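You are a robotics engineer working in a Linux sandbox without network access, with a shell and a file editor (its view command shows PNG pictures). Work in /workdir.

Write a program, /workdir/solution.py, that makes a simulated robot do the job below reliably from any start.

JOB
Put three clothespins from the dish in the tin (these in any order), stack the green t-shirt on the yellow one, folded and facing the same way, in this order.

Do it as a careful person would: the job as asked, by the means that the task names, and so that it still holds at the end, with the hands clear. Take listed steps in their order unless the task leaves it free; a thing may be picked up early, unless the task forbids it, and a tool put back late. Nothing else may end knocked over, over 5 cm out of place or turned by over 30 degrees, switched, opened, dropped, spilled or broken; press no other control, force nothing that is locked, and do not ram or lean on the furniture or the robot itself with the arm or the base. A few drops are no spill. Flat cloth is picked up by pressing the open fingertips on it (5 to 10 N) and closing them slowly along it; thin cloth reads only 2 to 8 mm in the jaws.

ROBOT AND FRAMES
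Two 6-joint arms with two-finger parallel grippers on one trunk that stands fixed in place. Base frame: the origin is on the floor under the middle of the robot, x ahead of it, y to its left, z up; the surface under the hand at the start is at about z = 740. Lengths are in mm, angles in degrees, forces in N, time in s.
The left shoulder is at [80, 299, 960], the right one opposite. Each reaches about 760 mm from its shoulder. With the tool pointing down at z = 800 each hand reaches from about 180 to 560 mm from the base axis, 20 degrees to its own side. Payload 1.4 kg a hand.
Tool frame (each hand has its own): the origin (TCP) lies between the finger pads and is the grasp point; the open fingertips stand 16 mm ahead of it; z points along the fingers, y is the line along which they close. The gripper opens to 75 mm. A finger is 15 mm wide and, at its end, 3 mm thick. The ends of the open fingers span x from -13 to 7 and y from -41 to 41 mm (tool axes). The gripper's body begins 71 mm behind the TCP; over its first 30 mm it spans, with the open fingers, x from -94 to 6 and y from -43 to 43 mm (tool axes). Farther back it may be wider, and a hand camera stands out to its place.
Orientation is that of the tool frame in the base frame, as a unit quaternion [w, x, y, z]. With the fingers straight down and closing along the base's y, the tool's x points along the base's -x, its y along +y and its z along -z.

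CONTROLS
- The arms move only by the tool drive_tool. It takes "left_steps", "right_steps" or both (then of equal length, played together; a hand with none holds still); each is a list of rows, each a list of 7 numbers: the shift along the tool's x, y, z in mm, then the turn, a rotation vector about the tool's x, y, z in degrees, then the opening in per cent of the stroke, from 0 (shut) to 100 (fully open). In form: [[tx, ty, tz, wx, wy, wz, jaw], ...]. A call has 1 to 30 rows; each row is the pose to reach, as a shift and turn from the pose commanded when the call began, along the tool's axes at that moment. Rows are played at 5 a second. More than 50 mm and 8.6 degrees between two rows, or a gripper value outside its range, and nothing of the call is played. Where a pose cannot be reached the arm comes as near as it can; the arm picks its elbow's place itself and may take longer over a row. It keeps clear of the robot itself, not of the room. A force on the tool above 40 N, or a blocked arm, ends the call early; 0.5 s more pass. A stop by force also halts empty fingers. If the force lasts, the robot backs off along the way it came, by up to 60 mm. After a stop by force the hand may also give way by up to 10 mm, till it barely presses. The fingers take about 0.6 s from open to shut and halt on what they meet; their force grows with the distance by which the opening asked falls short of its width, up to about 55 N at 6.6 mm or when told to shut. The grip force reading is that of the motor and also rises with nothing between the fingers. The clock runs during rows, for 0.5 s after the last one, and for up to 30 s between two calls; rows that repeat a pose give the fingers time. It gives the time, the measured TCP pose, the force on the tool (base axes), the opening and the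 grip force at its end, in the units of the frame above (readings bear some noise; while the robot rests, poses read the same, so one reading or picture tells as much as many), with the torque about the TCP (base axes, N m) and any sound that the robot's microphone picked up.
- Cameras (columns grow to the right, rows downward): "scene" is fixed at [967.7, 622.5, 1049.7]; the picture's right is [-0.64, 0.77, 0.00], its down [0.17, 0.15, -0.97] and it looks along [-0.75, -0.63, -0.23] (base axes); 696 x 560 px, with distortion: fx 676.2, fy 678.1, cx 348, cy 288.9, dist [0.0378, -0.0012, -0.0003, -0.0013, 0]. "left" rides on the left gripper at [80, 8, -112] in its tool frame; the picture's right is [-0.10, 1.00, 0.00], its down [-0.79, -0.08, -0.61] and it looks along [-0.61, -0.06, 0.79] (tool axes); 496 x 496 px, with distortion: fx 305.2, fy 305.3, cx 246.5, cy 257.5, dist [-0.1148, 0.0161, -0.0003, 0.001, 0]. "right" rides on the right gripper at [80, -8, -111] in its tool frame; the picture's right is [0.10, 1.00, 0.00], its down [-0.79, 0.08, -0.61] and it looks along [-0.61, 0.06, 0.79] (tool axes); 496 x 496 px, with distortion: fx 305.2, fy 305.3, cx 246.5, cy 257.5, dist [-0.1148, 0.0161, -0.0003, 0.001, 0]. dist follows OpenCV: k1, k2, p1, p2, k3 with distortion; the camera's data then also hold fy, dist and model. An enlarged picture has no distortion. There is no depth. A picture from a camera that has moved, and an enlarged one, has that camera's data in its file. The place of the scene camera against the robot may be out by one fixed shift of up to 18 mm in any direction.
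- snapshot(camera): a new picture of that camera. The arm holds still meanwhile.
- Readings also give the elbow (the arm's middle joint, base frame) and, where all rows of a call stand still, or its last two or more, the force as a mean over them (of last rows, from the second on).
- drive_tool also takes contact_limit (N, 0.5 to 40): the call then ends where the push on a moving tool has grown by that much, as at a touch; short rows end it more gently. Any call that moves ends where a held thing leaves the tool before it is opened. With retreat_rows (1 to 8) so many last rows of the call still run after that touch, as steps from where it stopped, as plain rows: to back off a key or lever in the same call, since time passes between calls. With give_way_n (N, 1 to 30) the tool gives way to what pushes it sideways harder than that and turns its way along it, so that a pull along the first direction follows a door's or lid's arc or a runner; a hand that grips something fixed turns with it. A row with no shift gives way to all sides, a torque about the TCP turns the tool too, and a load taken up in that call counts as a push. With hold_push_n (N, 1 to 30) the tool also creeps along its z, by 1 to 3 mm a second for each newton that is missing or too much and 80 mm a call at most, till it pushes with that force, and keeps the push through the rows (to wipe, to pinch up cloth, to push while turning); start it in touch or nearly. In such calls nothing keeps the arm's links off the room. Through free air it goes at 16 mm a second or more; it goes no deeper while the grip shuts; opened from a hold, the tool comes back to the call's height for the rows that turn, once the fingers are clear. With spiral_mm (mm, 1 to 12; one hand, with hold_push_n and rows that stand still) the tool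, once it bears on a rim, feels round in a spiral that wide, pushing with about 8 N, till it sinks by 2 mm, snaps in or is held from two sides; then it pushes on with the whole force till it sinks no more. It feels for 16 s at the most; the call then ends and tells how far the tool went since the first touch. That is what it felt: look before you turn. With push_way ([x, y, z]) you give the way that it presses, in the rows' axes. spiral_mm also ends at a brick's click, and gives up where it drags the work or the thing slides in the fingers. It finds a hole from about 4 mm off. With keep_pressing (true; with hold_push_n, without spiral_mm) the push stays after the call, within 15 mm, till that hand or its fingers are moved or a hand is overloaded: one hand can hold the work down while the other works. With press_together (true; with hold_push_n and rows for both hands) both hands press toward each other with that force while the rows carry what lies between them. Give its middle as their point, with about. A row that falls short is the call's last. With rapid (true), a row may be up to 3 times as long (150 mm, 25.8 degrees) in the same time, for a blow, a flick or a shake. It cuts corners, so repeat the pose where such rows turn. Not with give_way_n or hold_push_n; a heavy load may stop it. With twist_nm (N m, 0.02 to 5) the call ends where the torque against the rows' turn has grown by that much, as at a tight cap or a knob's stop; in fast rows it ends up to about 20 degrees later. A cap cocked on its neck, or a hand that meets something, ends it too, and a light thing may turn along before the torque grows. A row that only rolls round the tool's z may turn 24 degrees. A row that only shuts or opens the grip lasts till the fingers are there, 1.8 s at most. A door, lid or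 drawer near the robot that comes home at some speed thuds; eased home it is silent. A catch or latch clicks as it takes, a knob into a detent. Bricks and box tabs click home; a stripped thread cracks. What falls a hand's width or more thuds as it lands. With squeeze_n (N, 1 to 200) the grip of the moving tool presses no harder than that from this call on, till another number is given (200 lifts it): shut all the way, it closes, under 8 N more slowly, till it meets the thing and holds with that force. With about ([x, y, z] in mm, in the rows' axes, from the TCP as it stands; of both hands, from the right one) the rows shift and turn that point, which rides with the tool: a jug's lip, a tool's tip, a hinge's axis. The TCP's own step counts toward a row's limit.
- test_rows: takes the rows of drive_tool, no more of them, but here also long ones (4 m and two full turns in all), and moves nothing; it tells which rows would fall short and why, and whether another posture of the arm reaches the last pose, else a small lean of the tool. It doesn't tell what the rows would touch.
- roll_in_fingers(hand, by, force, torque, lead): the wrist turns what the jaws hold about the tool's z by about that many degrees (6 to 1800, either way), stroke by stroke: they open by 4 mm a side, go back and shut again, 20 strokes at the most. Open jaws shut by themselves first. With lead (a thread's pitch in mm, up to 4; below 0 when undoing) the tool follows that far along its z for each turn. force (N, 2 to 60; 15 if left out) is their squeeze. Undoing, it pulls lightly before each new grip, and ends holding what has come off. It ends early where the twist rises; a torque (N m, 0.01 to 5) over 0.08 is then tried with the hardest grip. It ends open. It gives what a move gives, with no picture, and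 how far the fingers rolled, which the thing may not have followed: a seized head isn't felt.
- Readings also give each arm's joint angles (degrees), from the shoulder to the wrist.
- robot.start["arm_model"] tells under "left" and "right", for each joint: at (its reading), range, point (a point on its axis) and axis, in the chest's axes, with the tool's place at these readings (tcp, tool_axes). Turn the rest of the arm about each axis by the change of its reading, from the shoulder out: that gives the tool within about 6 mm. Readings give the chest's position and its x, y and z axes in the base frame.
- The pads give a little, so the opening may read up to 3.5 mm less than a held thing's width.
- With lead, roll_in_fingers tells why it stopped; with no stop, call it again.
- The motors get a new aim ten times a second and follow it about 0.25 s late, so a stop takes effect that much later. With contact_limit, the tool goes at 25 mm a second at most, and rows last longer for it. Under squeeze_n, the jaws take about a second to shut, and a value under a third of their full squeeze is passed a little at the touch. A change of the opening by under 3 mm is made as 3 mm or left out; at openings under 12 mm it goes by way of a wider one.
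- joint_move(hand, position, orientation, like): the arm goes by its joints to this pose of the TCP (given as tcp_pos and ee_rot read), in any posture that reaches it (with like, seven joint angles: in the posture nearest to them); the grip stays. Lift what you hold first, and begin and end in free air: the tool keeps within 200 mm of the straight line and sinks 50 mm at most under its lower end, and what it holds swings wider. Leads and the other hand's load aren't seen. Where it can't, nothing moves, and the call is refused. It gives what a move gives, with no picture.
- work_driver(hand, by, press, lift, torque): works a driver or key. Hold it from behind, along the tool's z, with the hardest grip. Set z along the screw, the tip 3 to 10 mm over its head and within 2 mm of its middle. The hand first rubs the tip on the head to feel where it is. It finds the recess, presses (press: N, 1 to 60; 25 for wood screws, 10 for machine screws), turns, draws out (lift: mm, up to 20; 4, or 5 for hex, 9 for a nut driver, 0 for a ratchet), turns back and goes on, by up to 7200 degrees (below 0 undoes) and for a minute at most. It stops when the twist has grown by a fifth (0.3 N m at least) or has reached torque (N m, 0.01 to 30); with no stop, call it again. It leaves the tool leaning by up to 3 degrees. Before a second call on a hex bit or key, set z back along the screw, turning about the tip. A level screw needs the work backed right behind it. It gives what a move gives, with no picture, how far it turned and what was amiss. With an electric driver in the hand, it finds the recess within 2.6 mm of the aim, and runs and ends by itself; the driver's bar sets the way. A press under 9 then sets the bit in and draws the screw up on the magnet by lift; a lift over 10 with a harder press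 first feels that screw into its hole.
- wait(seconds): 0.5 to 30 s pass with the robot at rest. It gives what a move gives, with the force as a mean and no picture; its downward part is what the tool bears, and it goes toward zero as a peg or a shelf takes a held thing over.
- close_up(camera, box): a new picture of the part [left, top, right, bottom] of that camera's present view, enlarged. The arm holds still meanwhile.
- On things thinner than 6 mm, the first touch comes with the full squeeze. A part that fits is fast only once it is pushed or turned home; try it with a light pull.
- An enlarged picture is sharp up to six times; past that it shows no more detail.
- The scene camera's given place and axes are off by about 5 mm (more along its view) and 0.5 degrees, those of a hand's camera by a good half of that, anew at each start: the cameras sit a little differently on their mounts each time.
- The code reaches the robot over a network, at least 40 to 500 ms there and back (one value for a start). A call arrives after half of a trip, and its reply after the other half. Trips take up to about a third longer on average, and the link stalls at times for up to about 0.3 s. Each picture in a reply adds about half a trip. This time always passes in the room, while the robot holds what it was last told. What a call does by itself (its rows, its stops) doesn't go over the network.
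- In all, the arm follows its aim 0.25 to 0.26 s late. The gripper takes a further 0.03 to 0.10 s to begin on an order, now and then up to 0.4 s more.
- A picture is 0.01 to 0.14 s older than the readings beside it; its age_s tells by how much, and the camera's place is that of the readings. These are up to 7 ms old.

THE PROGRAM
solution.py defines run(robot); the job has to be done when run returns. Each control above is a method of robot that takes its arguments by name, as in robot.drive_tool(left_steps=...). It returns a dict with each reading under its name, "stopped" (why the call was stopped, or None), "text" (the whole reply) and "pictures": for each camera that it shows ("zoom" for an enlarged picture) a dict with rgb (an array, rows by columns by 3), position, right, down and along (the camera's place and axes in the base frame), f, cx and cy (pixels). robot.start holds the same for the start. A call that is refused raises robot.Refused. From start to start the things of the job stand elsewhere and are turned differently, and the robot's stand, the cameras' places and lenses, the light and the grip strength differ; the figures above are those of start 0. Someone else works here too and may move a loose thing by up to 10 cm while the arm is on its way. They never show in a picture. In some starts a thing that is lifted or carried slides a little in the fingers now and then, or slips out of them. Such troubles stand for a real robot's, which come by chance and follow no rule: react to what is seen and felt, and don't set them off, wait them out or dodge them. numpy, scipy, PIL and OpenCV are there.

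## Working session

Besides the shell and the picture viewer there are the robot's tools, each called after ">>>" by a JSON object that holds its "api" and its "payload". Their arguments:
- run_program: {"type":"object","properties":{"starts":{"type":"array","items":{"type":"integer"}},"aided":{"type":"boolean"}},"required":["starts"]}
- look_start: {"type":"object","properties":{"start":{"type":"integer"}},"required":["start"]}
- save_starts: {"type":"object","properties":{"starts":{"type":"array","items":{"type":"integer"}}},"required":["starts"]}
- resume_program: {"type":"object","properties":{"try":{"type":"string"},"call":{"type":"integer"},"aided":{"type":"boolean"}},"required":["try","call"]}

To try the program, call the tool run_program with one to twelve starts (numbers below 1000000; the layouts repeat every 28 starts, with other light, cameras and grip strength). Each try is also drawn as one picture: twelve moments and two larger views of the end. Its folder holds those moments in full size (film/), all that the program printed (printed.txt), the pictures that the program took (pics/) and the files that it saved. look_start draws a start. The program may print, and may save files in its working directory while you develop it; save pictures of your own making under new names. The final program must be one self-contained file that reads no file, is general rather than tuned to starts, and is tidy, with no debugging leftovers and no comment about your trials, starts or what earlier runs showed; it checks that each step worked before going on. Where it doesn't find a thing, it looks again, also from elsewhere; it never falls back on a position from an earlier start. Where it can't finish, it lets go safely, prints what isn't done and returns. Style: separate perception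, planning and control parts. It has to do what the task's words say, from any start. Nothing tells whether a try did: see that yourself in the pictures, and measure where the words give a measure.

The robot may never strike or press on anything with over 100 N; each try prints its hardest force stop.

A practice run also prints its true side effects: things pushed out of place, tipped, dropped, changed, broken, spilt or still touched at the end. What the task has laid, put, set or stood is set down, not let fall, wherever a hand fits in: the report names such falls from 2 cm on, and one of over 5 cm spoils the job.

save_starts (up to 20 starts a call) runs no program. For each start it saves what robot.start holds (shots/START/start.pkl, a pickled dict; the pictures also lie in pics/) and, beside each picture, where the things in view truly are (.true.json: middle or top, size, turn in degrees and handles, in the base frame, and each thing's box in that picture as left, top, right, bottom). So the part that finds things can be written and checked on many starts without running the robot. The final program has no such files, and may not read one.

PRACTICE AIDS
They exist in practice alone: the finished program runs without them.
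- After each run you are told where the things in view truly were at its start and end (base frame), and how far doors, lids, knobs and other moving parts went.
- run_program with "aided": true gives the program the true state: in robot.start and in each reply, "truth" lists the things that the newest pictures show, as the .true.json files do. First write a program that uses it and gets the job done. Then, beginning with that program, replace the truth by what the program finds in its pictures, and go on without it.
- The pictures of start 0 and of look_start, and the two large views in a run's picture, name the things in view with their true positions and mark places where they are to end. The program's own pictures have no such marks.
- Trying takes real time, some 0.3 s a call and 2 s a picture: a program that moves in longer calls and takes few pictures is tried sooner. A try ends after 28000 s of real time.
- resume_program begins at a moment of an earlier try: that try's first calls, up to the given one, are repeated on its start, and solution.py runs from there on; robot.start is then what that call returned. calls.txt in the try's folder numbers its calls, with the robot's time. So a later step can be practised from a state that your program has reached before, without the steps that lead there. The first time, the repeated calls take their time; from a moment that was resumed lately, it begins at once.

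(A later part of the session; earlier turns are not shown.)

>>> {"api": "run_program", "payload": {"starts": [45,49,50,52,57,59,60,64,66,69,72,74], "aided": false}}

```text
start 45: the program ran to its end; ended at 470 s after 291 calls; force stops 0; side effects: none; picture: runs/030_start45/film.png
truly, at the start (base frame, mm): clothespin middle [515.0, 261.0, 752.0], turned -112.0 degrees; wash tin top [387.0, 285.0, 744.0], turned -89.0 degrees; clothespin middle [563.0, 242.0, 752.0], turned -112.0 degrees; clothespin middle [612.0, 222.0, 752.0], turned -112.0 degrees; green t-shirt middle [487.0, -29.0, 772.0], its own corners (two of the hem, then the upper outer ends) [[566.0, -25.0, 741.0], [494.0, -34.0, 741.0], [438.0, 69.0, 741.0], [542.0, -106.0, 741.0]], the middle of its top edge [403.0, -7.0, 745.0], 21% lying open; tin middle [387.0, 285.0, 762.0], turned -89.0 degrees; dish middle [563.0, 242.0, 744.0], turned -112.0 degrees
truly, at the end (base frame, mm): clothespin middle [385.0, 320.0, 752.0], turned -180.0 degrees; wash tin top [387.0, 285.0, 744.0], turned -89.0 degrees; clothespin middle [398.0, 265.0, 752.0], turned -180.0 degrees; clothespin middle [386.0, 293.0, 752.0], turned 2.0 degrees; green t-shirt middle [425.0, -397.0, 794.0], its own corners (two of the hem, then the upper outer ends) [[507.0, -332.0, 788.0], [493.0, -463.0, 784.0], [481.0, -431.0, 795.0], [488.0, -375.0, 786.0]], the middle of its top edge [546.0, -413.0, 780.0], 30% lying open; folded yellow t-shirt middle [429.0, -389.0, 771.0], turned -89.0 degrees; tin middle [387.0, 285.0, 762.0], turned -89.0 degrees; folded blue t-shirt middle [429.0, -388.0, 750.0], turned -90.0 degrees; dish middle [566.0, 240.0, 744.0], turned -111.0 degrees

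start 49: the program ran to its end; ended at 585 s after 337 calls; force stops 0; side effects: none; picture: runs/030_start49/film.png
truly, at the start (base frame, mm): clothespin middle [560.0, 303.0, 752.0], turned -67.0 degrees; wash tin top [383.0, 300.0, 744.0], turned -91.0 degrees; clothespin middle [608.0, 324.0, 752.0], turned -67.0 degrees; clothespin middle [513.0, 283.0, 752.0], turned -67.0 degrees; green t-shirt middle [490.0, -33.0, 775.0], its own corners (two of the hem, then the upper outer ends) [[483.0, -77.0, 741.0], [463.0, -27.0, 742.0], [481.0, 82.0, 741.0], [548.0, -73.0, 741.0]], the middle of its top edge [491.0, -4.0, 796.0], 18% lying open; tin middle [383.0, 300.0, 762.0], turned -91.0 degrees; dish middle [560.0, 303.0, 744.0], turned -67.0 degrees
truly, at the end (base frame, mm): clothespin middle [382.0, 268.0, 752.0], turned -8.0 degrees; clothespin middle [393.0, 328.0, 752.0], turned -1.0 degrees; clothespin middle [384.0, 298.0, 752.0], turned 179.0 degrees; green t-shirt middle [436.0, -378.0, 796.0], its own corners (two of the hem, then the upper outer ends) [[513.0, -336.0, 797.0], [507.0, -423.0, 789.0], [486.0, -341.0, 795.0], [501.0, -297.0, 797.0]], the middle of its top edge [554.0, -394.0, 783.0], 28% lying open; tin middle [383.0, 300.0, 762.0], turned -91.0 degrees; folded yellow t-shirt middle [437.0, -380.0, 771.0], turned -89.0 degrees; folded blue t-shirt middle [437.0, -380.0, 750.0], turned -90.0 degrees; dish middle [573.0, 310.0, 744.0], turned -68.0 degrees

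start 50: the program ran to its end; ended at 1142 s after 669 calls; force stops 0; side effects: none; picture: runs/030_start50/film.png
truly, at the start (base frame, mm): clothespin middle [504.0, 271.0, 752.0], turned -88.0 degrees; wash tin top [374.0, 305.0, 744.0], turned -91.0 degrees; clothespin middle [556.0, 273.0, 752.0], turned -88.0 degrees; clothespin middle [608.0, 276.0, 752.0], turned -88.0 degrees; green t-shirt middle [487.0, -29.0, 772.0], its own corners (two of the hem, then the upper outer ends) [[566.0, -25.0, 741.0], [494.0, -34.0, 741.0], [438.0, 69.0, 741.0], [542.0, -106.0, 741.0]], the middle of its top edge [403.0, -7.0, 745.0], 21% lying open; tin middle [374.0, 305.0, 762.0], turned -91.0 degrees; dish middle [556.0, 273.0, 744.0], turned -88.0 degrees; folded yellow t-shirt middle [433.0, -395.0, 771.0], turned -89.0 degrees
truly, at the end (base frame, mm): clothespin middle [374.0, 336.0, 752.0], turned 0.0 degrees; clothespin middle [373.0, 306.0, 752.0], turned 179.0 degrees; green t-shirt middle [429.0, -404.0, 797.0], its own corners (two of the hem, then the upper outer ends) [[509.0, -360.0, 790.0], [511.0, -439.0, 793.0], [480.0, -395.0, 792.0], [483.0, -392.0, 809.0]], the middle of its top edge [536.0, -432.0, 787.0], 28% lying open; folded yellow t-shirt middle [435.0, -401.0, 771.0], turned -88.0 degrees; tin middle [374.0, 305.0, 762.0], turned -91.0 degrees; folded blue t-shirt middle [436.0, -400.0, 750.0], turned -89.0 degrees; dish middle [566.0, 274.0, 744.0], turned -88.0 degrees
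[79] Trying again: a move was stopped: stopped in row 18 (right hand): the held thing left the tool; the commanded pose is now the measured one.

start 52: the program ran to its end; ended at 574 s after 345 calls; force stops 0; side effects: none; picture: runs/030_start52/film.png
truly, at the start (base frame, mm): clothespin middle [560.0, 231.0, 752.0], turned -101.0 degrees; wash tin top [380.0, 248.0, 744.0], turned -88.0 degrees; clothespin middle [611.0, 222.0, 752.0], turned -101.0 degrees; clothespin middle [509.0, 241.0, 752.0], turned -101.0 degrees; green t-shirt middle [493.0, -61.0, 772.0], its own corners (two of the hem, then the upper outer ends) [[414.0, -65.0, 741.0], [486.0, -56.0, 741.0], [542.0, -159.0, 741.0], [438.0, 16.0, 741.0]], the middle of its top edge [577.0, -83.0, 745.0], 20% lying open; tin middle [380.0, 248.0, 762.0], turned -88.0 degrees; dish middle [560.0, 231.0, 744.0], turned -101.0 degrees; folded yellow t-shirt middle [449.0, -410.0, 771.0], turned -92.0 degrees; folded blue t-shirt middle [447.0, -409.0, 750.0], turned -94.0 degrees
truly, at the end (base frame, mm): clothespin middle [375.0, 280.0, 752.0], turned -177.0 degrees; clothespin middle [392.0, 203.0, 752.0], turned -179.0 degrees; clothespin middle [398.0, 253.0, 772.0], turned -178.0 degrees; green t-shirt middle [447.0, -406.0, 794.0], its own corners (two of the hem, then the upper outer ends) [[535.0, -351.0, 789.0], [513.0, -469.0, 795.0], [489.0, -448.0, 797.0], [479.0, -390.0, 797.0]], the middle of its top edge [561.0, -429.0, 782.0], 29% lying open; folded yellow t-shirt middle [449.0, -415.0, 771.0], turned -89.0 degrees; tin middle [380.0, 250.0, 762.0], turned -88.0 degrees; folded blue t-shirt middle [448.0, -412.0, 750.0], turned -92.0 degrees;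 dish middle [570.0, 228.0, 744.0], turned -101.0 degrees

start 57: the program ran to its end; ended at 970 s after 591 calls; force stops 0; side effects: none; picture: runs/030_start57/film.png
truly, at the start (base frame, mm): clothespin middle [612.0, 227.0, 752.0], turned -111.0 degrees; wash tin top [368.0, 233.0, 744.0], turned -76.0 degrees; clothespin middle [563.0, 245.0, 752.0], turned -111.0 degrees; clothespin middle [515.0, 264.0, 752.0], turned -111.0 degrees; green t-shirt middle [487.0, -29.0, 772.0], its own corners (two of the hem, then the upper outer ends) [[566.0, -25.0, 741.0], [494.0, -34.0, 741.0], [438.0, 69.0, 741.0], [542.0, -106.0, 741.0]], the middle of its top edge [403.0, -7.0, 745.0], 21% lying open; tin middle [368.0, 233.0, 762.0], turned -76.0 degrees; dish middle [563.0, 245.0, 744.0], turned -111.0 degrees; folded yellow t-shirt middle [429.0, -352.0, 771.0], turned -85.0 degrees; folded blue t-shirt middle [430.0, -346.0, 750.0], turned -88.0 degrees
truly, at the end (base frame, mm): clothespin middle [365.0, 261.0, 752.0], turned -166.0 degrees; clothespin middle [383.0, 208.0, 752.0], turned 13.0 degrees; clothespin middle [361.0, 230.0, 752.0], turned 12.0 degrees; green t-shirt middle [425.0, -342.0, 796.0], its own corners (two of the hem, then the upper outer ends) [[497.0, -300.0, 785.0], [490.0, -364.0, 788.0], [472.0, -407.0, 788.0], [504.0, -303.0, 784.0]], the middle of its top edge [543.0, -364.0, 782.0], 28% lying open; folded yellow t-shirt middle [429.0, -352.0, 771.0], turned -85.0 degrees; tin middle [368.0, 233.0, 762.0], turned -76.0 degrees; folded blue t-shirt middle [430.0, -346.0, 750.0], turned -88.0 degrees; dish middle [578.0, 241.0, 744.0], turned -110.0 degrees
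[234] Trying again: the t-shirt's lowest corner was not caught.
[292] Trying again: the t-shirt slipped out of a hand.

start 59: the program ran to its end; ended at 1107 s after 637 calls; force stops 0; side effects: none; picture: runs/030_start59/film.png
truly, at the start (base frame, mm): clothespin middle [616.0, 262.0, 752.0], turned -79.0 degrees; wash tin top [367.0, 273.0, 744.0], turned -93.0 degrees; clothespin middle [565.0, 252.0, 752.0], turned -79.0 degrees; clothespin middle [514.0, 243.0, 752.0], turned -79.0 degrees; green t-shirt middle [490.0, -33.0, 775.0], its own corners (two of the hem, then the upper outer ends) [[483.0, -77.0, 741.0], [463.0, -27.0, 742.0], [481.0, 82.0, 741.0], [548.0, -73.0, 741.0]], the middle of its top edge [491.0, -4.0, 796.0], 18% lying open; tin middle [367.0, 273.0, 762.0], turned -93.0 degrees; dish middle [565.0, 252.0, 744.0], turned -79.0 degrees
truly, at the end (base frame, mm): clothespin middle [378.0, 299.0, 752.0], turned -3.0 degrees; clothespin middle [368.0, 273.0, 752.0], turned 177.0 degrees; green t-shirt middle [438.0, -376.0, 798.0], its own corners (two of the hem, then the upper outer ends) [[502.0, -335.0, 789.0], [473.0, -422.0, 806.0], [493.0, -423.0, 808.0], [504.0, -378.0, 791.0]], the middle of its top edge [548.0, -400.0, 784.0], 27% lying open; tin middle [367.0, 273.0, 762.0], turned -93.0 degrees; folded yellow t-shirt middle [445.0, -380.0, 771.0], turned -95.0 degrees; folded blue t-shirt middle [445.0, -384.0, 750.0], turned -95.0 degrees; dish middle [568.0, 253.0, 744.0], turned -79.0 degrees
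[325] Folding again: the green t-shirt is not square.

start 60: the program ran to its end; ended at 1103 s after 638 calls; force stops 0; side effects: none; picture: runs/030_start60/film.png
truly, at the start (base frame, mm): clothespin middle [522.0, 283.0, 752.0], turned -120.0 degrees; wash tin top [384.0, 256.0, 744.0], turned -96.0 degrees; clothespin middle [567.0, 257.0, 752.0], turned -120.0 degrees; clothespin middle [612.0, 231.0, 752.0], turned -120.0 degrees; green t-shirt middle [490.0, -83.0, 775.0], its own corners (two of the hem, then the upper outer ends) [[483.0, -127.0, 741.0], [463.0, -77.0, 742.0], [481.0, 32.0, 741.0], [548.0, -123.0, 741.0]], the middle of its top edge [491.0, -54.0, 796.0], 18% lying open; tin middle [384.0, 256.0, 762.0], turned -96.0 degrees
truly, at the end (base frame, mm): clothespin middle [387.0, 286.0, 752.0], turned -7.0 degrees; green t-shirt middle [407.0, -449.0, 796.0], its own corners (two of the hem, then the upper outer ends) [[462.0, -409.0, 790.0], [469.0, -502.0, 793.0], [476.0, -427.0, 783.0], [468.0, -419.0, 807.0]], the middle of its top edge [531.0, -460.0, 779.0], 30% lying open; folded yellow t-shirt middle [412.0, -446.0, 771.0], turned -90.0 degrees; folded blue t-shirt middle [412.0, -446.0, 750.0], turned -91.0 degrees; tin middle [384.0, 256.0, 762.0], turned -96.0 degrees; dish middle [586.0, 247.0, 744.0], turned -120.0 degrees
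[323] Folding again: the green t-shirt is not folded to the pile's size.

start 64: the program ran to its end; ended at 541 s after 289 calls; force stops 0; side effects: none; picture: runs/030_start64/film.png
truly, at the start (base frame, mm): clothespin middle [605.0, 312.0, 752.0], turned -89.0 degrees; wash tin top [372.0, 250.0, 744.0], turned -69.0 degrees; clothespin middle [501.0, 311.0, 752.0], turned -89.0 degrees; clothespin middle [553.0, 312.0, 752.0], turned -89.0 degrees; green t-shirt middle [487.0, -29.0, 772.0], its own corners (two of the hem, then the upper outer ends) [[566.0, -25.0, 741.0], [494.0, -34.0, 741.0], [438.0, 69.0, 741.0], [542.0, -106.0, 741.0]], the middle of its top edge [403.0, -7.0, 745.0], 21% lying open; tin middle [372.0, 250.0, 762.0], turned -69.0 degrees; dish middle [553.0, 312.0, 744.0], turned -89.0 degrees
truly, at the end (base frame, mm): clothespin middle [357.0, 275.0, 752.0], turned -159.0 degrees; clothespin middle [377.0, 224.0, 752.0], turned -160.0 degrees; clothespin middle [388.0, 256.0, 772.0], turned 22.0 degrees; green t-shirt middle [427.0, -402.0, 796.0], its own corners (two of the hem, then the upper outer ends) [[498.0, -356.0, 786.0], [476.0, -456.0, 796.0], [492.0, -435.0, 783.0], [506.0, -361.0, 782.0]], the middle of its top edge [550.0, -425.0, 776.0], 31% lying open; folded yellow t-shirt middle [431.0, -402.0, 771.0], turned -89.0 degrees; tin middle [372.0, 250.0, 762.0], turned -69.0 degrees; folded blue t-shirt middle [432.0, -400.0, 750.0], turned -90.0 degrees; dish middle [573.0, 311.0, 744.0], turned -90.0 degrees

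start 66: the program ran to its end; ended at 1750 s after 959 calls; force stops 0; side effects: none; picture: runs/030_start66/film.png
truly, at the start (base frame, mm): clothespin middle [566.0, 397.0, 752.0], turned -104.0 degrees; wash tin top [389.0, 404.0, 744.0], turned -93.0 degrees; clothespin middle [616.0, 384.0, 752.0], turned -104.0 degrees; clothespin middle [515.0, 409.0, 752.0], turned -104.0 degrees; green t-shirt middle [490.0, 93.0, 775.0], its own corners (two of the hem, then the upper outer ends) [[497.0, 137.0, 741.0], [517.0, 87.0, 742.0], [499.0, -23.0, 741.0], [432.0, 133.0, 741.0]], the middle of its top edge [489.0, 64.0, 797.0], 18% lying open; folded yellow t-shirt middle [444.0, -311.0, 771.0], turned -81.0 degrees; folded blue t-shirt middle [443.0, -302.0, 750.0], turned -83.0 degrees; tin middle [389.0, 404.0, 762.0], turned -93.0 degrees; washing basket middle [742.0, -316.0, 790.0], turned -86.0 degrees; dish middle [566.0, 397.0, 744.0], turned -104.0 degrees
truly, at the end (base frame, mm): clothespin middle [392.0, 434.0, 752.0], turned -2.0 degrees; green t-shirt middle [454.0, 59.0, 747.0], its own corners (two of the hem, then the upper outer ends) [[660.0, 99.0, 760.0], [658.0, 57.0, 761.0], [340.0, -92.0, 752.0], [323.0, 218.0, 744.0]], the middle of its top edge [258.0, 47.0, 740.0], 68% lying open; tin middle [389.0, 404.0, 762.0], turned -93.0 degrees; folded yellow t-shirt middle [444.0, -311.0, 771.0], turned -81.0 degrees; folded blue t-shirt middle [443.0, -302.0, 750.0], turned -83.0 degrees; dish middle [573.0, 395.0, 744.0], turned -104.0 degrees
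[243] Trying again: the t-shirt is not folded to size.
[719] Folding again: the green t-shirt is not folded to the pile's size.
["pictures"][hand]
              ~~~~~~~~~~~~~~~~~~~^^^^^^^^^^^^^
  File "solution.py", line 2010, in call
    if s.last['time_s'] - s.start['time_s'] > CAP[0]: raise RuntimeError('time cap')
                                                      ^^^^^^^^^^^^^^^^^^^^^^^^^^^^^^
RuntimeError: time cap

start 69: the program ran to its end; ended at 1097 s after 609 calls; force stops 0; side effects: none; picture: runs/030_start69/film.png
truly, at the start (base frame, mm): clothespin middle [505.0, 314.0, 752.0], turned -102.0 degrees; wash tin top [380.0, 301.0, 744.0], turned -98.0 degrees; clothespin middle [556.0, 302.0, 752.0], turned -102.0 degrees; clothespin middle [607.0, 291.0, 752.0], turned -102.0 degrees; green t-shirt middle [487.0, -29.0, 772.0], its own corners (two of the hem, then the upper outer ends) [[566.0, -25.0, 741.0], [494.0, -34.0, 741.0], [438.0, 69.0, 741.0], [542.0, -106.0, 741.0]], the middle of its top edge [403.0, -7.0, 745.0], 21% lying open; tin middle [380.0, 301.0, 762.0], turned -98.0 degrees
truly, at the end (base frame, mm): clothespin middle [381.0, 334.0, 752.0], turned 172.0 degrees; green t-shirt middle [434.0, -404.0, 799.0], its own corners (two of the hem, then the upper outer ends) [[472.0, -369.0, 790.0], [487.0, -442.0, 786.0], [498.0, -458.0, 787.0], [486.0, -401.0, 790.0]], the middle of its top edge [552.0, -405.0, 768.0], 27% lying open; folded yellow t-shirt middle [431.0, -405.0, 771.0], turned -85.0 degrees; tin middle [381.0, 302.0, 762.0], turned -98.0 degrees; folded blue t-shirt middle [432.0, -403.0, 750.0], turned -86.0 degrees; dish middle [571.0, 298.0, 744.0], turned -103.0 degrees
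[79] Trying again: the t-shirt slipped out of a hand.
[107] Trying again: a move was stopped: stopped in row 1 (right hand): the held thing left the tool; the commanded pose is now the measured one.
[379] Trying again: the t-shirt's sides are not folded in.

start 72: the program ran to its end; ended at 542 s after 324 calls; force stops 0; side effects: none; picture: runs/030_start72/film.png
truly, at the start (base frame, mm): clothespin middle [569.0, 184.0, 752.0], turned -97.0 degrees; wash tin top [387.0, 183.0, 744.0], turned -91.0 degrees; clothespin middle [517.0, 190.0, 752.0], turned -97.0 degrees; clothespin middle [620.0, 177.0, 752.0], turned -97.0 degrees; green t-shirt middle [487.0, -79.0, 772.0], its own corners (two of the hem, then the upper outer ends) [[566.0, -75.0, 741.0], [494.0, -84.0, 741.0], [438.0, 19.0, 741.0], [542.0, -156.0, 741.0]], the middle of its top edge [403.0, -57.0, 745.0], 21% lying open; tin middle [387.0, 183.0, 762.0], turned -91.0 degrees; dish middle [569.0, 184.0, 744.0], turned -97.0 degrees
truly, at the end (base frame, mm): clothespin middle [391.0, 159.0, 752.0], turned 0.0 degrees; clothespin middle [382.0, 215.0, 752.0], turned -178.0 degrees; clothespin middle [407.0, 187.0, 773.0], turned 178.0 degrees; green t-shirt middle [421.0, -477.0, 796.0], its own corners (two of the hem, then the upper outer ends) [[471.0, -441.0, 786.0], [474.0, -534.0, 793.0], [500.0, -463.0, 792.0], [483.0, -446.0, 792.0]], the middle of its top edge [545.0, -461.0, 783.0], 30% lying open; folded yellow t-shirt middle [440.0, -467.0, 771.0], turned -88.0 degrees; folded blue t-shirt middle [438.0, -468.0, 750.0], turned -89.0 degrees; tin middle [387.0, 183.0, 762.0], turned -91.0 degrees; dish middle [572.0, 183.0, 744.0], turned -97.0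 degrees

start 74: the program ran to its end; ended at 974 s after 512 calls; force stops 0; side effects: none; picture: runs/030_start74/film.png
truly, at the start (base frame, mm): clothespin middle [561.0, 374.0, 752.0], turned -81.0 degrees; wash tin top [371.0, 334.0, 744.0], turned -78.0 degrees; clothespin middle [612.0, 381.0, 752.0], turned -81.0 degrees; clothespin middle [509.0, 366.0, 752.0], turned -81.0 degrees; green t-shirt middle [490.0, 93.0, 775.0], its own corners (two of the hem, then the upper outer ends) [[497.0, 137.0, 741.0], [517.0, 87.0, 742.0], [499.0, -23.0, 741.0], [432.0, 132.0, 741.0]], the middle of its top edge [489.0, 63.0, 797.0], 18% lying open; tin middle [371.0, 334.0, 762.0], turned -78.0 degrees; folded yellow t-shirt middle [433.0, -295.0, 771.0], turned -89.0 degrees; folded blue t-shirt middle [432.0, -292.0, 750.0], turned -91.0 degrees; dish middle [561.0, 374.0, 744.0], turned -81.0 degrees
truly, at the end (base frame, mm): clothespin middle [361.0, 361.0, 752.0], turned -166.0 degrees; clothespin middle [370.0, 333.0, 752.0], turned -169.0 degrees; green t-shirt middle [426.0, -289.0, 796.0], its own corners (two of the hem, then the upper outer ends) [[523.0, -248.0, 790.0], [529.0, -360.0, 789.0], [479.0, -343.0, 801.0], [461.0, -247.0, 805.0]], the middle of its top edge [532.0, -286.0, 783.0], 27% lying open; tin middle [371.0, 334.0, 762.0], turned -78.0 degrees; folded yellow t-shirt middle [433.0, -296.0, 771.0], turned -88.0 degrees; folded blue t-shirt middle [431.0, -292.0, 750.0], turned -91.0 degrees; dish middle [569.0, 375.0, 744.0], turned -82.0 degrees
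[262] Folding again: the green t-shirt is not folded to the pile's size.
[303] Trying again: a move was stopped: left hand out of reach, approached as far as the arm can.
[312] Trying again: a move was stopped: left hand out of reach, approached as far as the arm can.
[313] Could not set down: a move was stopped: left hand out of reach, approached as far as the arm can.
[314] Could not set down: a move was stopped: left hand out of reach, approached as far as the arm can.
[315] The left hand is not clear: a move was stopped: stopped in row 2 (left hand): the arm was blocked (arm near the other arm); the commanded pose is now the measured one.
```

```bash
cd /workdir; ls; ls runs 2>/dev/null | tail -5; wc -l src/*.py; ls tools
```

```text
exp
pics
runs
shots
solution.py
src
start0
tools
v
030_start64
030_start66
030_start69
030_start72
030_start74
    29 src/00_head.py
   147 src/10_geom.py
   344 src/20_view.py
   229 src/30_ground.py
   156 src/35_things.py
   290 src/40_plan.py
    95 src/50_control.py
   307 src/55_skills.py
   392 src/60_job.py
   107 src/lib0.py
  2096 total
armpts.py
ba.py
ba2.py
cal1.py
cal2.py
camerr.py
col.py
dry.py
ed.py
ev.sh
fake.py
folds.py
kin.py
lay.py
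load.py
looks.py
mk.sh
mont.py
plot.py
pol.py
pol2.py
scenes.py
seq.py
show.py
stacks.py
t1.py
t2.py
```

```bash
cd /workdir; cat src/00_head.py src/10_geom.py src/40_plan.py
```

```text
"""Puts three clothespins in the tin, then spreads, folds and stacks the green t-shirt.

Parts: geometry, perception, planning, control, and the job's steps.
Lengths are in mm and angles in degrees, in the robot's base frame.
"""
from collections import namedtuple
from itertools import permutations, product

import cv2
import numpy as np
from scipy.ndimage import map_coordinates
from scipy.optimize import least_squares
from scipy.spatial.transform import Rotation

HANDS = ("left", "right")
OTHER = {"left": "right", "right": "left"}
SIDE = {"left": 1.0, "right": -1.0}
TABLE_Z = 740.0
TIP_AHEAD = 16.0        # fingertips ahead of the TCP
STROKE = 75.0           # widest opening of a gripper
UP = np.array([0.0, 0.0, 1.0])

Step = namedtuple("Step", "point axes opening")


class Failure(Exception):
    """A step that could not be done."""


# ----------------------------------------------------------------------------
# Geometry
# ----------------------------------------------------------------------------

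JOINT_LIMITS = np.array([[-145, 170], [-85, 115], [5, 172], [-86, 86], [5, 175], [-115, 115]])
UPPER_ARM, FOREARM, FOREARM_BEND = 264.0, 252.2, 13.76
WRIST, HAND_LENGTH, HAND_OFFSET = 74.0, 166.3, 44.0
LONGEST_REACH = 506.0   # shoulder to wrist
CAMERA = np.array([80.0, 0.0, -112.0])
TRUNK_FRONT, TRUNK_TOP = 197.0, 886.0   # a hand camera keeps ahead of the one or above the other


def turn(axis, angle):
    c, s = np.cos(np.radians(angle)), np.sin(np.radians(angle))
    if axis == "y":
        return np.array([[c, 0, s], [0, 1, 0], [-s, 0, c]])
    return np.array([[c, -s, 0], [s, c, 0], [0, 0, 1]])


def twist(vector):
    return cv2.Rodrigues(np.radians(np.asarray(vector, float)))[0]


def twist_between(axes, other):
    """The rotation vector, in the first axes, that turns them into the other."""
    return Rotation.from_matrix(axes.T @ other).as_rotvec(degrees=True)


def unit(v):
    v = np.asarray(v, float)
    return v / max(np.linalg.norm(v), 1e-9)


def heading(angle):
    return np.array([np.cos(np.radians(angle)), np.sin(np.radians(angle))])


def angle_of(v):
    return float(np.degrees(np.arctan2(v[1], v[0])))


def normal_of(v):
    """The vector turned a quarter turn to the left."""
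    return np.array([-v[1], v[0]])


def wrap(angle, period=360.0):
    return (angle + period / 2) % period - period / 2


def at_height(xy, z):
    return np.array([xy[0], xy[1], z], float)


class Box(namedtuple("Box", "middle yaw size top")):
    """A thing that stands on the table; its first side lies along yaw."""

    def axes(self):
        return np.array([heading(self.yaw), heading(self.yaw + 90)])

    def place(self, along, across):
        return self.middle + np.array([along, across]) @ self.axes()

    def local(self, points):
        return (np.asarray(points)[..., :2] - self.middle) @ self.axes().T

    def corners(self):
        return self.middle + np.array([[1, 1], [-1, 1], [-1, -1], [1, -1]]) * self.size / 2 @ self.axes()

    def distance(self, points):
        return np.linalg.norm(np.maximum(np.abs(self.local(points)) - np.array(self.size) / 2, 0), axis=-1)


def arm_base(hand):
    return np.array([60.0, 300.0 * SIDE[hand]])


def bearing(hand, point):
    return angle_of(np.asarray(point)[:2] - arm_base(hand))


def tool_axes(toward, lean=0.0, yaw=None):
    """Fingers down, leaning toward one direction; the camera looks toward yaw."""
    roll = 0.0 if yaw is None else toward - yaw
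    return turn("z", toward) @ turn("y", -lean) @ np.diag([-1.0, 1.0, -1.0]) @ turn("z", roll)


def joint_angles(hand, point, axes):
    """The six joint angles of a tool pose, or None beyond the arm's reach."""
    wrist = point - HAND_LENGTH * axes[:, 2] - HAND_OFFSET * axes[:, 0]
    offset = wrist[:2] - arm_base(hand)
    swing = angle_of(offset)
    local = turn("z", -swing) @ axes
    yaw = np.degrees(np.arcsin(np.clip(local[1, 2], -1, 1)))
    pitch = np.degrees(np.arctan2(-local[2, 2], local[0, 2]))
    out, up = np.array([np.linalg.norm(offset) - 20, wrist[2] - 960]) - WRIST * heading(-pitch)
    span = np.hypot(out, up)
    if not 60 < span < LONGEST_REACH:
        return None
    bend = np.arccos((span ** 2 - UPPER_ARM ** 2 - FOREARM ** 2) / (2 * UPPER_ARM * FOREARM))
    shoulder = np.degrees(np.arctan2(out, up) - np.arctan2(
        FOREARM * np.sin(bend), UPPER_ARM + FOREARM * np.cos(bend)))
    elbow = np.degrees(bend) + FOREARM_BEND
    rest = (turn("y", pitch) @ turn("z", yaw)).T @ local
    roll = np.degrees(np.arctan2(rest[2, 1], rest[1, 1]))
    side = SIDE[hand]
    return np.array([-side * swing, shoulder, elbow, pitch - shoulder - elbow + 90,
                     90 + side * yaw, -side * roll])


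def clear_of_trunk(point, axes, margin=0.0):
    camera = point + axes @ CAMERA
    return camera[0] > TRUNK_FRONT + margin or camera[2] > TRUNK_TOP + margin


def reachable(hand, point, axes, margin=0.0):
    q = joint_angles(hand, point, axes)
    return q is not None and clear_of_trunk(point, axes, margin) and bool(
        np.all((q > JOINT_LIMITS[:, 0] + margin) & (q < JOINT_LIMITS[:, 1] - margin)))


def within_reach(hand, point, axes, swings=(0, -15, 15, -30, 30, -50, 50)):
    """The tool axes, leaned and rolled, and at worst swung round, just enough for the arm to reach the point."""
    toward = bearing(hand, point)
    for swing, lean in product(swings, sorted(range(-60, 126, 2), key=lambda lean: max(lean, -4 * lean))):
        leaned = turn("z", toward) @ turn("y", -lean) @ turn("z", SIDE[hand] * swing - toward) @ axes
        q = joint_angles(hand, point, leaned)
        if q is not None:
            excess = q[-1] - np.clip(q[-1], *(JOINT_LIMITS[-1] + [1, -1]))
            leaned = leaned @ turn("z", SIDE[hand] * excess)
            if reachable(hand, point, leaned):
                return leaned
    raise Failure(f"the {hand} arm does not reach {np.round(point)}")


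def tilt_and_roll(hand, start, goal):
    """The tilt about x and y, then the roll, from one step to another, the way round that the wrist can go."""
    local = start.axes.T @ goal.axes
    tilt = unit(np.cross(UP, local[:, 2])) * np.degrees(np.arccos(np.clip(local[2, 2], -1, 1)))
    roll = angle_of((twist(tilt).T @ local)[:, 0])
    joints = [joint_angles(hand, step.point, step.axes) for step in (start, goal)]
    if all(q is not None for q in joints):
        by_wrist = SIDE[hand] * (joints[0][-1] - joints[1][-1])
        roll = by_wrist + wrap(roll - by_wrist)
    return tilt + roll * UP


# ----------------------------------------------------------------------------
# Planning: poses of the hands, and the place to spread the shirt
# ----------------------------------------------------------------------------

# Place, lean and camera direction of the left and the right hand for surveying the table.
FIRST_VIEWPOINTS = ((((300, 170, 1060), 12, 0), ((300, -170, 1060), 12, 0)),
                    (((360, 330, 980), 0, -25), ((340, -330, 1000), 0, 0)),
                    (((400, 200, 930), 0, 35), ((380, -200, 950), 5, -45)),
                    (((380, 400, 1000), 10, -10), ((520, -330, 1070), 25, 0)),
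                    (((300, 280, 1000), 20, 5), ((300, -60, 1040), 15, 30)))
MORE_VIEWPOINTS = ((((330, 460, 1020), 10, 0), ((330, -460, 1020), 10, 0)),
                   (((430, 140, 1040), 25, 20), ((430, -140, 1040), 25, -20)))


def looking(hand, point, lean=0.0, yaw=None):
    return Step(np.array(point, float), tool_axes(bearing(hand, point), lean, yaw), STROKE)


def holding(hand, point, lean, roll=0.0):
    """A shut hand that leans away from its arm's base."""
    return Step(np.array(point, float), tool_axes(bearing(hand, point), lean) @ turn("z", roll), 0.0)


def facing(hand, spot, z, distance, lean, swing=0.0):
    """A hand whose camera looks from the side at what hangs over a spot."""
    toward = bearing(hand, spot) - SIDE[hand] * swing
    axes = tool_axes(toward, lean)
    return Step(at_height(spot - heading(toward) * distance, z) - axes @ CAMERA, axes, STROKE)


def tips_at(spot, z, axes, opening=0.0):
    return Step(at_height(spot, z) - TIP_AHEAD * axes[:, 2], axes, opening)


def resting_on(spot, z, axes, opening):
    """The fingertips over a spot, with their lowest corner at a height."""
    return tips_at(spot, z - 7 * min(axes[2, 0], 0) + abs(axes[2, 1]) * opening / 2, axes, opening)


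def shifted(step, shift, opening=None):
    return Step(step.point + shift, step.axes, step.opening if opening is None else opening)


HOVER = 45.0


def hovering(step, height=HOVER):
    """The pose from which a hand looks at the place where it is going to pinch."""
    return shifted(step, UP * height - step.axes[:, 2] * 35)


def hand_points(step):
    """Points all over the outside of a gripper and its camera."""
    shares = np.linspace(0, 1, 9)[:, None, None]
    points = [(finger[:4] + shares * (finger[4:] - finger[:4])).reshape(-1, 3) for finger in gripper_parts(step.opening)[1:]]
    points.append([(x, y * half_width, z) for x in (-94, -44, 6) for y in (-1, 0, 1)
                   for z, half_width in ((-71, 43), (-101, 44), (-115, 54))])
    points.append(CAMERA + np.array([[x, y, z] for x in (-20, 20) for y in (-28, 28) for z in (-20, 20)]))
    return np.concatenate(points) @ step.axes.T + step.point


def is_free(hand, step, boxes, margin=8.0):
    """Whether the arm can go down to a step without touching any of the boxes."""
    if not all(reachable(hand, step.point + rise * UP, step.axes, 2) for rise in (0, 30)):
        return False
    points = hand_points(step)
    return not any(np.any((box.distance(points) < margin) & (points[:, 2] < box.top + margin)) for box in boxes)


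# Where a pinch is wanted, and how far it may move inward, turn and lean; the first lean is the best.
Wish = namedtuple("Wish", "start inward deepest opening yaw play leans z",
                  defaults=(sorted(range(-12, 52, 3), key=abs), TABLE_Z))
Pinch = namedtuple("Pinch", "step spot cost")


def plan_pinch(hand, wish, scene):
    """The pose with both fingertips level that comes nearest to a wish; None if there is none."""
    boxes = scene.obstacles(wish.z)
    choices = sorted((abs(off) + abs(lean - wish.leans[0]), wish.yaw + off, lean)
                     for off in range(-wish.play, wish.play + 1, 5) for lean in wish.leans)
    for depth in range(0, wish.deepest + 1, 4):
        spot = wish.start + wish.inward * depth
        for cost, toward, lean in choices:
            step = resting_on(spot, wish.z, tool_axes(toward, lean), wish.opening)
            if is_free(hand, step, boxes) and clear_of_trunk(hovering(step).point, step.axes, 2):
                return Pinch(step, spot, cost + 4 * depth)
    return None


def at_tip(hand, shirt, tip, deepest):
    spot = shirt.inside(tip, 16)
    return Wish(spot, unit(spot - tip), deepest, 40.0, bearing(hand, spot), 45)


def helpful_holds(shirt, last):
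    """The holds that bring the shirt nearer to lying flat and face down, best first, as a name and a tip for each hand.

    A shirt that hangs from a diagonal is laid as a triangle whose far tip is a sleeve. It is then laid by its
    sleeves, which spreads the hem, and at last by the hem. It ends face down only if each hand holds the side
    that is to lie on its side; else it is hung from a corner by the hand that should have that corner.
    """
    flat, misfit = fit_flat(shirt)
    body, body_misfit = fit_flat(shirt, 270, (-20, 0, 20))
    hem_is_spread = body_misfit < 8 and abs(body.yaw) < 35
    face = -1 if shirt.print_area() > (1500 if last == "sleeves" else 150) else 1
    if shirt.area > 110000 and misfit < 21 or shirt.area > 100000 and misfit < 30 and not hem_is_spread:
        hem, sleeve = ({hand: flat.corner(shirt, part, face * SIDE[hand]) for hand in HANDS} for part in ("hem", "sleeve"))
    elif hem_is_spread:
        hem = {hand: body.corner(shirt, "hem", face * SIDE[hand]) for hand in HANDS}
        sleeve = {hand: shirt.tip(heading(115 * face * SIDE[hand])) for hand in HANDS}
    else:
        return triangle_holds(shirt, last)
    return ([("hem", hem)] * (last != "hem") + [("sleeves", sleeve)] * bool(sleeve["left"][1] > sleeve["right"][1] + 200)
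            + [("diagonal", {hand: sleeve[hand], OTHER[hand]: hem[OTHER[hand]]}) for hand in HANDS]
            + [("corner", {hand: part[hand]}) for part in (sleeve, hem) for hand in HANDS])


def triangle_holds(shirt, last):
    """The holds for a triangle. A shallow one ends in a corner of the hem, a deep one in a sleeve.

    A deep one that shows the print has its sleeves on the right sides.
    """
    ends = {hand: shirt.tip(heading(115 * SIDE[hand])) for hand in HANDS}
    base = ends["left"] - ends["right"]
    away = -normal_of(unit(base))
    far = shirt.tip(away)
    depth = (far - ends["left"]) @ away
    if np.linalg.norm(base) < 350 or depth < 170:
        return []
    near, remote = sorted(HANDS, key=lambda hand: np.linalg.norm(ends[hand] - far))
    holds = [("hem", {near: ends[near], remote: far})] * bool(depth < 243)
    if shirt.print_area() > 500 or last in ("corner", "diagonal"):
        return holds + [("sleeves", {remote: ends[remote], near: far})]
    return holds + [("corner", {remote: far}), ("corner", {near: ends[remote]})]


def arms_cross(tips):
    """Whether one hand would come under or beyond the other arm."""
    return tips["left"][1] < tips["right"][1] + 70 or any(
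        np.linalg.norm(np.linspace(arm_base(hand), tips[hand]) - tips[OTHER[hand]], axis=1).min() < 210 for hand in HANDS)


def plan_hold(shirt, scene, last):
    """The name and the wishes of the best hold that the hands reach without crossing, or None."""
    for name, tips in helpful_holds(shirt, last):
        if len(tips) == 2 and arms_cross(tips):
            continue
        wishes = {hand: at_tip(hand, shirt, tip, {"hem": 20, "sleeves": 52}.get(name, 32)) for hand, tip in tips.items()}
        if all(plan_pinch(hand, wish, scene) for hand, wish in wishes.items()):
            return name, wishes
    return None


def plan_pick_up(shirt, scene, skip):
    """A hand's wish at one of the tips that stand out the most, or in the middle of a shirt that lies on the pile."""
    if scene.pile.distance(shirt.middle) == 0:
        spot = (shirt.middle + scene.pile.middle) / 2
        return {"right": Wish(spot, unit(scene.pile.middle - spot), 20, 40.0, bearing("right", spot), 45)._replace(z=scene.pile.top + 4)}
    tips = []
    for tip in sorted((shirt.tip(way) for way in COMPASS), key=lambda tip: -np.linalg.norm(tip - shirt.middle)):
        if all(np.linalg.norm(tip - other) > 40 for other in tips):
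            tips.append(tip)
    for deepest in (8, 100):
        plans = []
        for tip, hand in product(tips, HANDS):
            wish = at_tip(hand, shirt, tip, deepest)
            pinch = plan_pinch(hand, wish, scene)
            if pinch is not None:
                askew = abs(wrap(angle_of(tip - shirt.middle) - bearing(hand, tip)))
                plans.append((pinch.cost + max(askew - 90, 0) / 2 - np.linalg.norm(tip - shirt.middle), {hand: wish}))
        if plans:
            return sorted(plans, key=lambda plan: plan[0])[skip % len(plans)][1]
    raise Failure("no hand reaches the t-shirt")


def plan_pin_grip(pin, tin, others):
    """A hand and its plainest pose across a pin; close to other things it opens less, tilts, and grips off the middle."""
    choices = product(range(0, 40, 2), (0, -14, 14), (0, -12, 12, -24, 24), (40.0, 29.0))
    for lean, tilt, along, opening in sorted(choices, key=lambda c: c[0] + 3 * abs(c[1]) + 2 * abs(c[2]) - 2 * c[3]):
        for hand in HANDS:
            toward = bearing(hand, pin.middle)
            for yaw in sorted((pin.yaw, pin.yaw + 180), key=lambda yaw: abs(wrap(yaw - toward))):
                axes = tool_axes(toward, lean, yaw) @ twist([tilt, 0, 0])
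                step = resting_on(pin.place(along, 0), TABLE_Z + (2.0 if tilt else 5.5), axes, opening)
                if is_free(hand, step, [tin, *others], 0.5 if tilt else 3.0):
                    return hand, step
    if others:
        return plan_pin_grip(pin, tin, [])
    raise Failure("no hand reaches a clothespin")


def plan_pin_place(hand, tin, taken, overhang):
    """The pose that sets a pin across the tin, beside the others or, if there is no room, on them.

    The pin's middle lies by the overhang from the fingers toward the camera; the arm comes to rest a little short.
    """
    def overlap(along, half_width):
        return np.sum(np.abs(taken[:, 0] - along) < half_width)

    along = min((-27, 27, *sorted(range(-30, 31, 3), key=abs)), key=lambda along: overlap(along, 14) // 10)
    spot = tin.place(along, 0)
    toward = bearing(hand, spot)
    yaw = toward + wrap(tin.yaw + 90 - toward, 180)
    rise = 14 if overlap(along, 7) > 60 else 3 * (overlap(along, 22) > 60)
    return tips_at(spot + heading(yaw) * (overhang + 4), TABLE_Z + 7 + rise, tool_axes(toward, 0, yaw))


def plan_bed(scene):
    """Where the spread shirt has the most room, with its collar at the table's near edge."""
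    def cost(flat):
        outline = flat.outline()
        lacking = [3 * (16 - scene.tin.distance(outline).min()), (16 - scene.dish.distance(outline).min()) / 2,
                   0.3 * (scene.lane()[0] + 20 - outline[:, 1].min()), 0.4 * (235 - flat.collar[0]), 7 * (flat.yaw - 8)]
        lacking += [np.linalg.norm(flat.place(SHIRT_LENGTH, SIDE[hand] * 60) - arm_base(hand)) - 675 for hand in HANDS]
        if scene.basket is not None:
            room = scene.basket.distance(outline).min()
            lacking += [0.8 * (80 - room), 3 * (48 - room)]
        return np.square(np.maximum(lacking, 0)).sum() + flat.yaw ** 2 / 2 + (flat.collar[1] - scene.lane_middle() / 2) ** 2 / 400

    right, left = scene.lane()
    return min((Flat(np.array([max(scene.calibration.near_edge(y) - 38, 195) + ahead, y]), yaw) for ahead in (0, 20, 40)
                for y in np.arange(right + 130, left - 200, 4) for yaw in range(-8, 15, 2)), key=cost)


def plan_hem_spot(scene):
    """Where the middle of the hem is set down so that both hands reach its corners well."""
    def cost(spot):
        corners = {hand: spot + [0, SIDE[hand] * 150] for hand in HANDS}
        lacking = [1.5 * (60 - scene.dish.distance(corners["left"])), (scene.lane()[0] + 40 - corners["right"][1]) / 2,
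                   corners["left"][1] - scene.lane()[1], (590 - spot[0]) / 2]
        lacking += [np.linalg.norm(corners[hand] - arm_base(hand)) - 600 for hand in HANDS]
        if scene.basket is not None:
            lacking.append(75 - scene.basket.distance(corners["right"]))
        return np.square(np.maximum(lacking, 0)).sum() + (spot[1] - scene.lane_middle()) ** 2 / 100

    return min((np.array(spot) for spot in product(range(520, 591, 10), np.arange(*scene.lane(), 10))), key=cost)


def plan_hem_down(scene, bed, gap):
    """The poses in which the hands let go of the hem's corners; a stretched arm droops, so they keep above the table."""
    ends = {}
    for hand in HANDS:
        spot = bed.place(410, SIDE[hand] * gap / 2)
        z = TABLE_Z + (20 if scene.dish.distance(spot) < 28 else 12)
        pinch = plan_pinch(hand, Wish(spot, -bed.axes()[0], 80, 30.0, bearing(hand, spot), 60, (35, 40, 30, 45, 50, 25), z), scene)
        if pinch is None:
            raise Failure("there is no room to lay the t-shirt out")
        ends[hand] = pinch.step._replace(opening=0.0)
    return ends


FOLD_LEANS = (29, 26, 23, 20, 16, 12)


def hold_fold(middle, z, yaw, gap, sag=0.0, trail=0.0):
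    """Both hands at the corners of a packet's fold, leaning toward each other, their fingers trailing toward yaw.

    The left one is aimed higher by its sag.
    """
    trailing = twist(at_height(heading(yaw - 90), 0) * trail)
    return {hand: tips_at(middle + heading(yaw + 90) * SIDE[hand] * gap / 2, z + sag * (hand == "left"),
                          trailing @ tool_axes(yaw - SIDE[hand] * 90, FOLD_LEANS[0])) for hand in HANDS}


def plan_lay_on_pile(pile, gap, length, trail=24.0):
    """The way of the hands that sets a hanging packet's collar on the pile's far end and draws its fold to the near end.

    The fingers turn with the cloth, so that they leave no kink in it.
    """
    hang, near_end = length - 14, PILE_MIDDLE - length / 2 + 21
    stations = ((hang + 8, hang + 55, 6, 0), (hang + 8, hang + 14, 6, 0), (hang - 16, hang - 22, 6, 0),
                (hang * 0.47, hang * 0.53, 3, trail / 2), (26, 42, 0, trail), (0, 14, 0, trail))
    return [hold_fold(pile.place(near_end + ahead, 0), pile.top + height, pile.yaw, gap, *posture)
            for ahead, height, *posture in stations]


def plan_pile_shift(pile, gap, length):
    """The shift toward the lane that brings the pile within the reach of both hands."""
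    for distance in range(0, 260, 5):
        shift = heading(93) * distance
        try:
            for steps in plan_lay_on_pile(pile._replace(middle=pile.middle + shift), gap, length):
                for hand, step in steps.items():
                    within_reach(hand, step.point, step.axes, (0,))
        except Failure:
            continue
        return shift
    raise Failure("the pile is out of reach")
```

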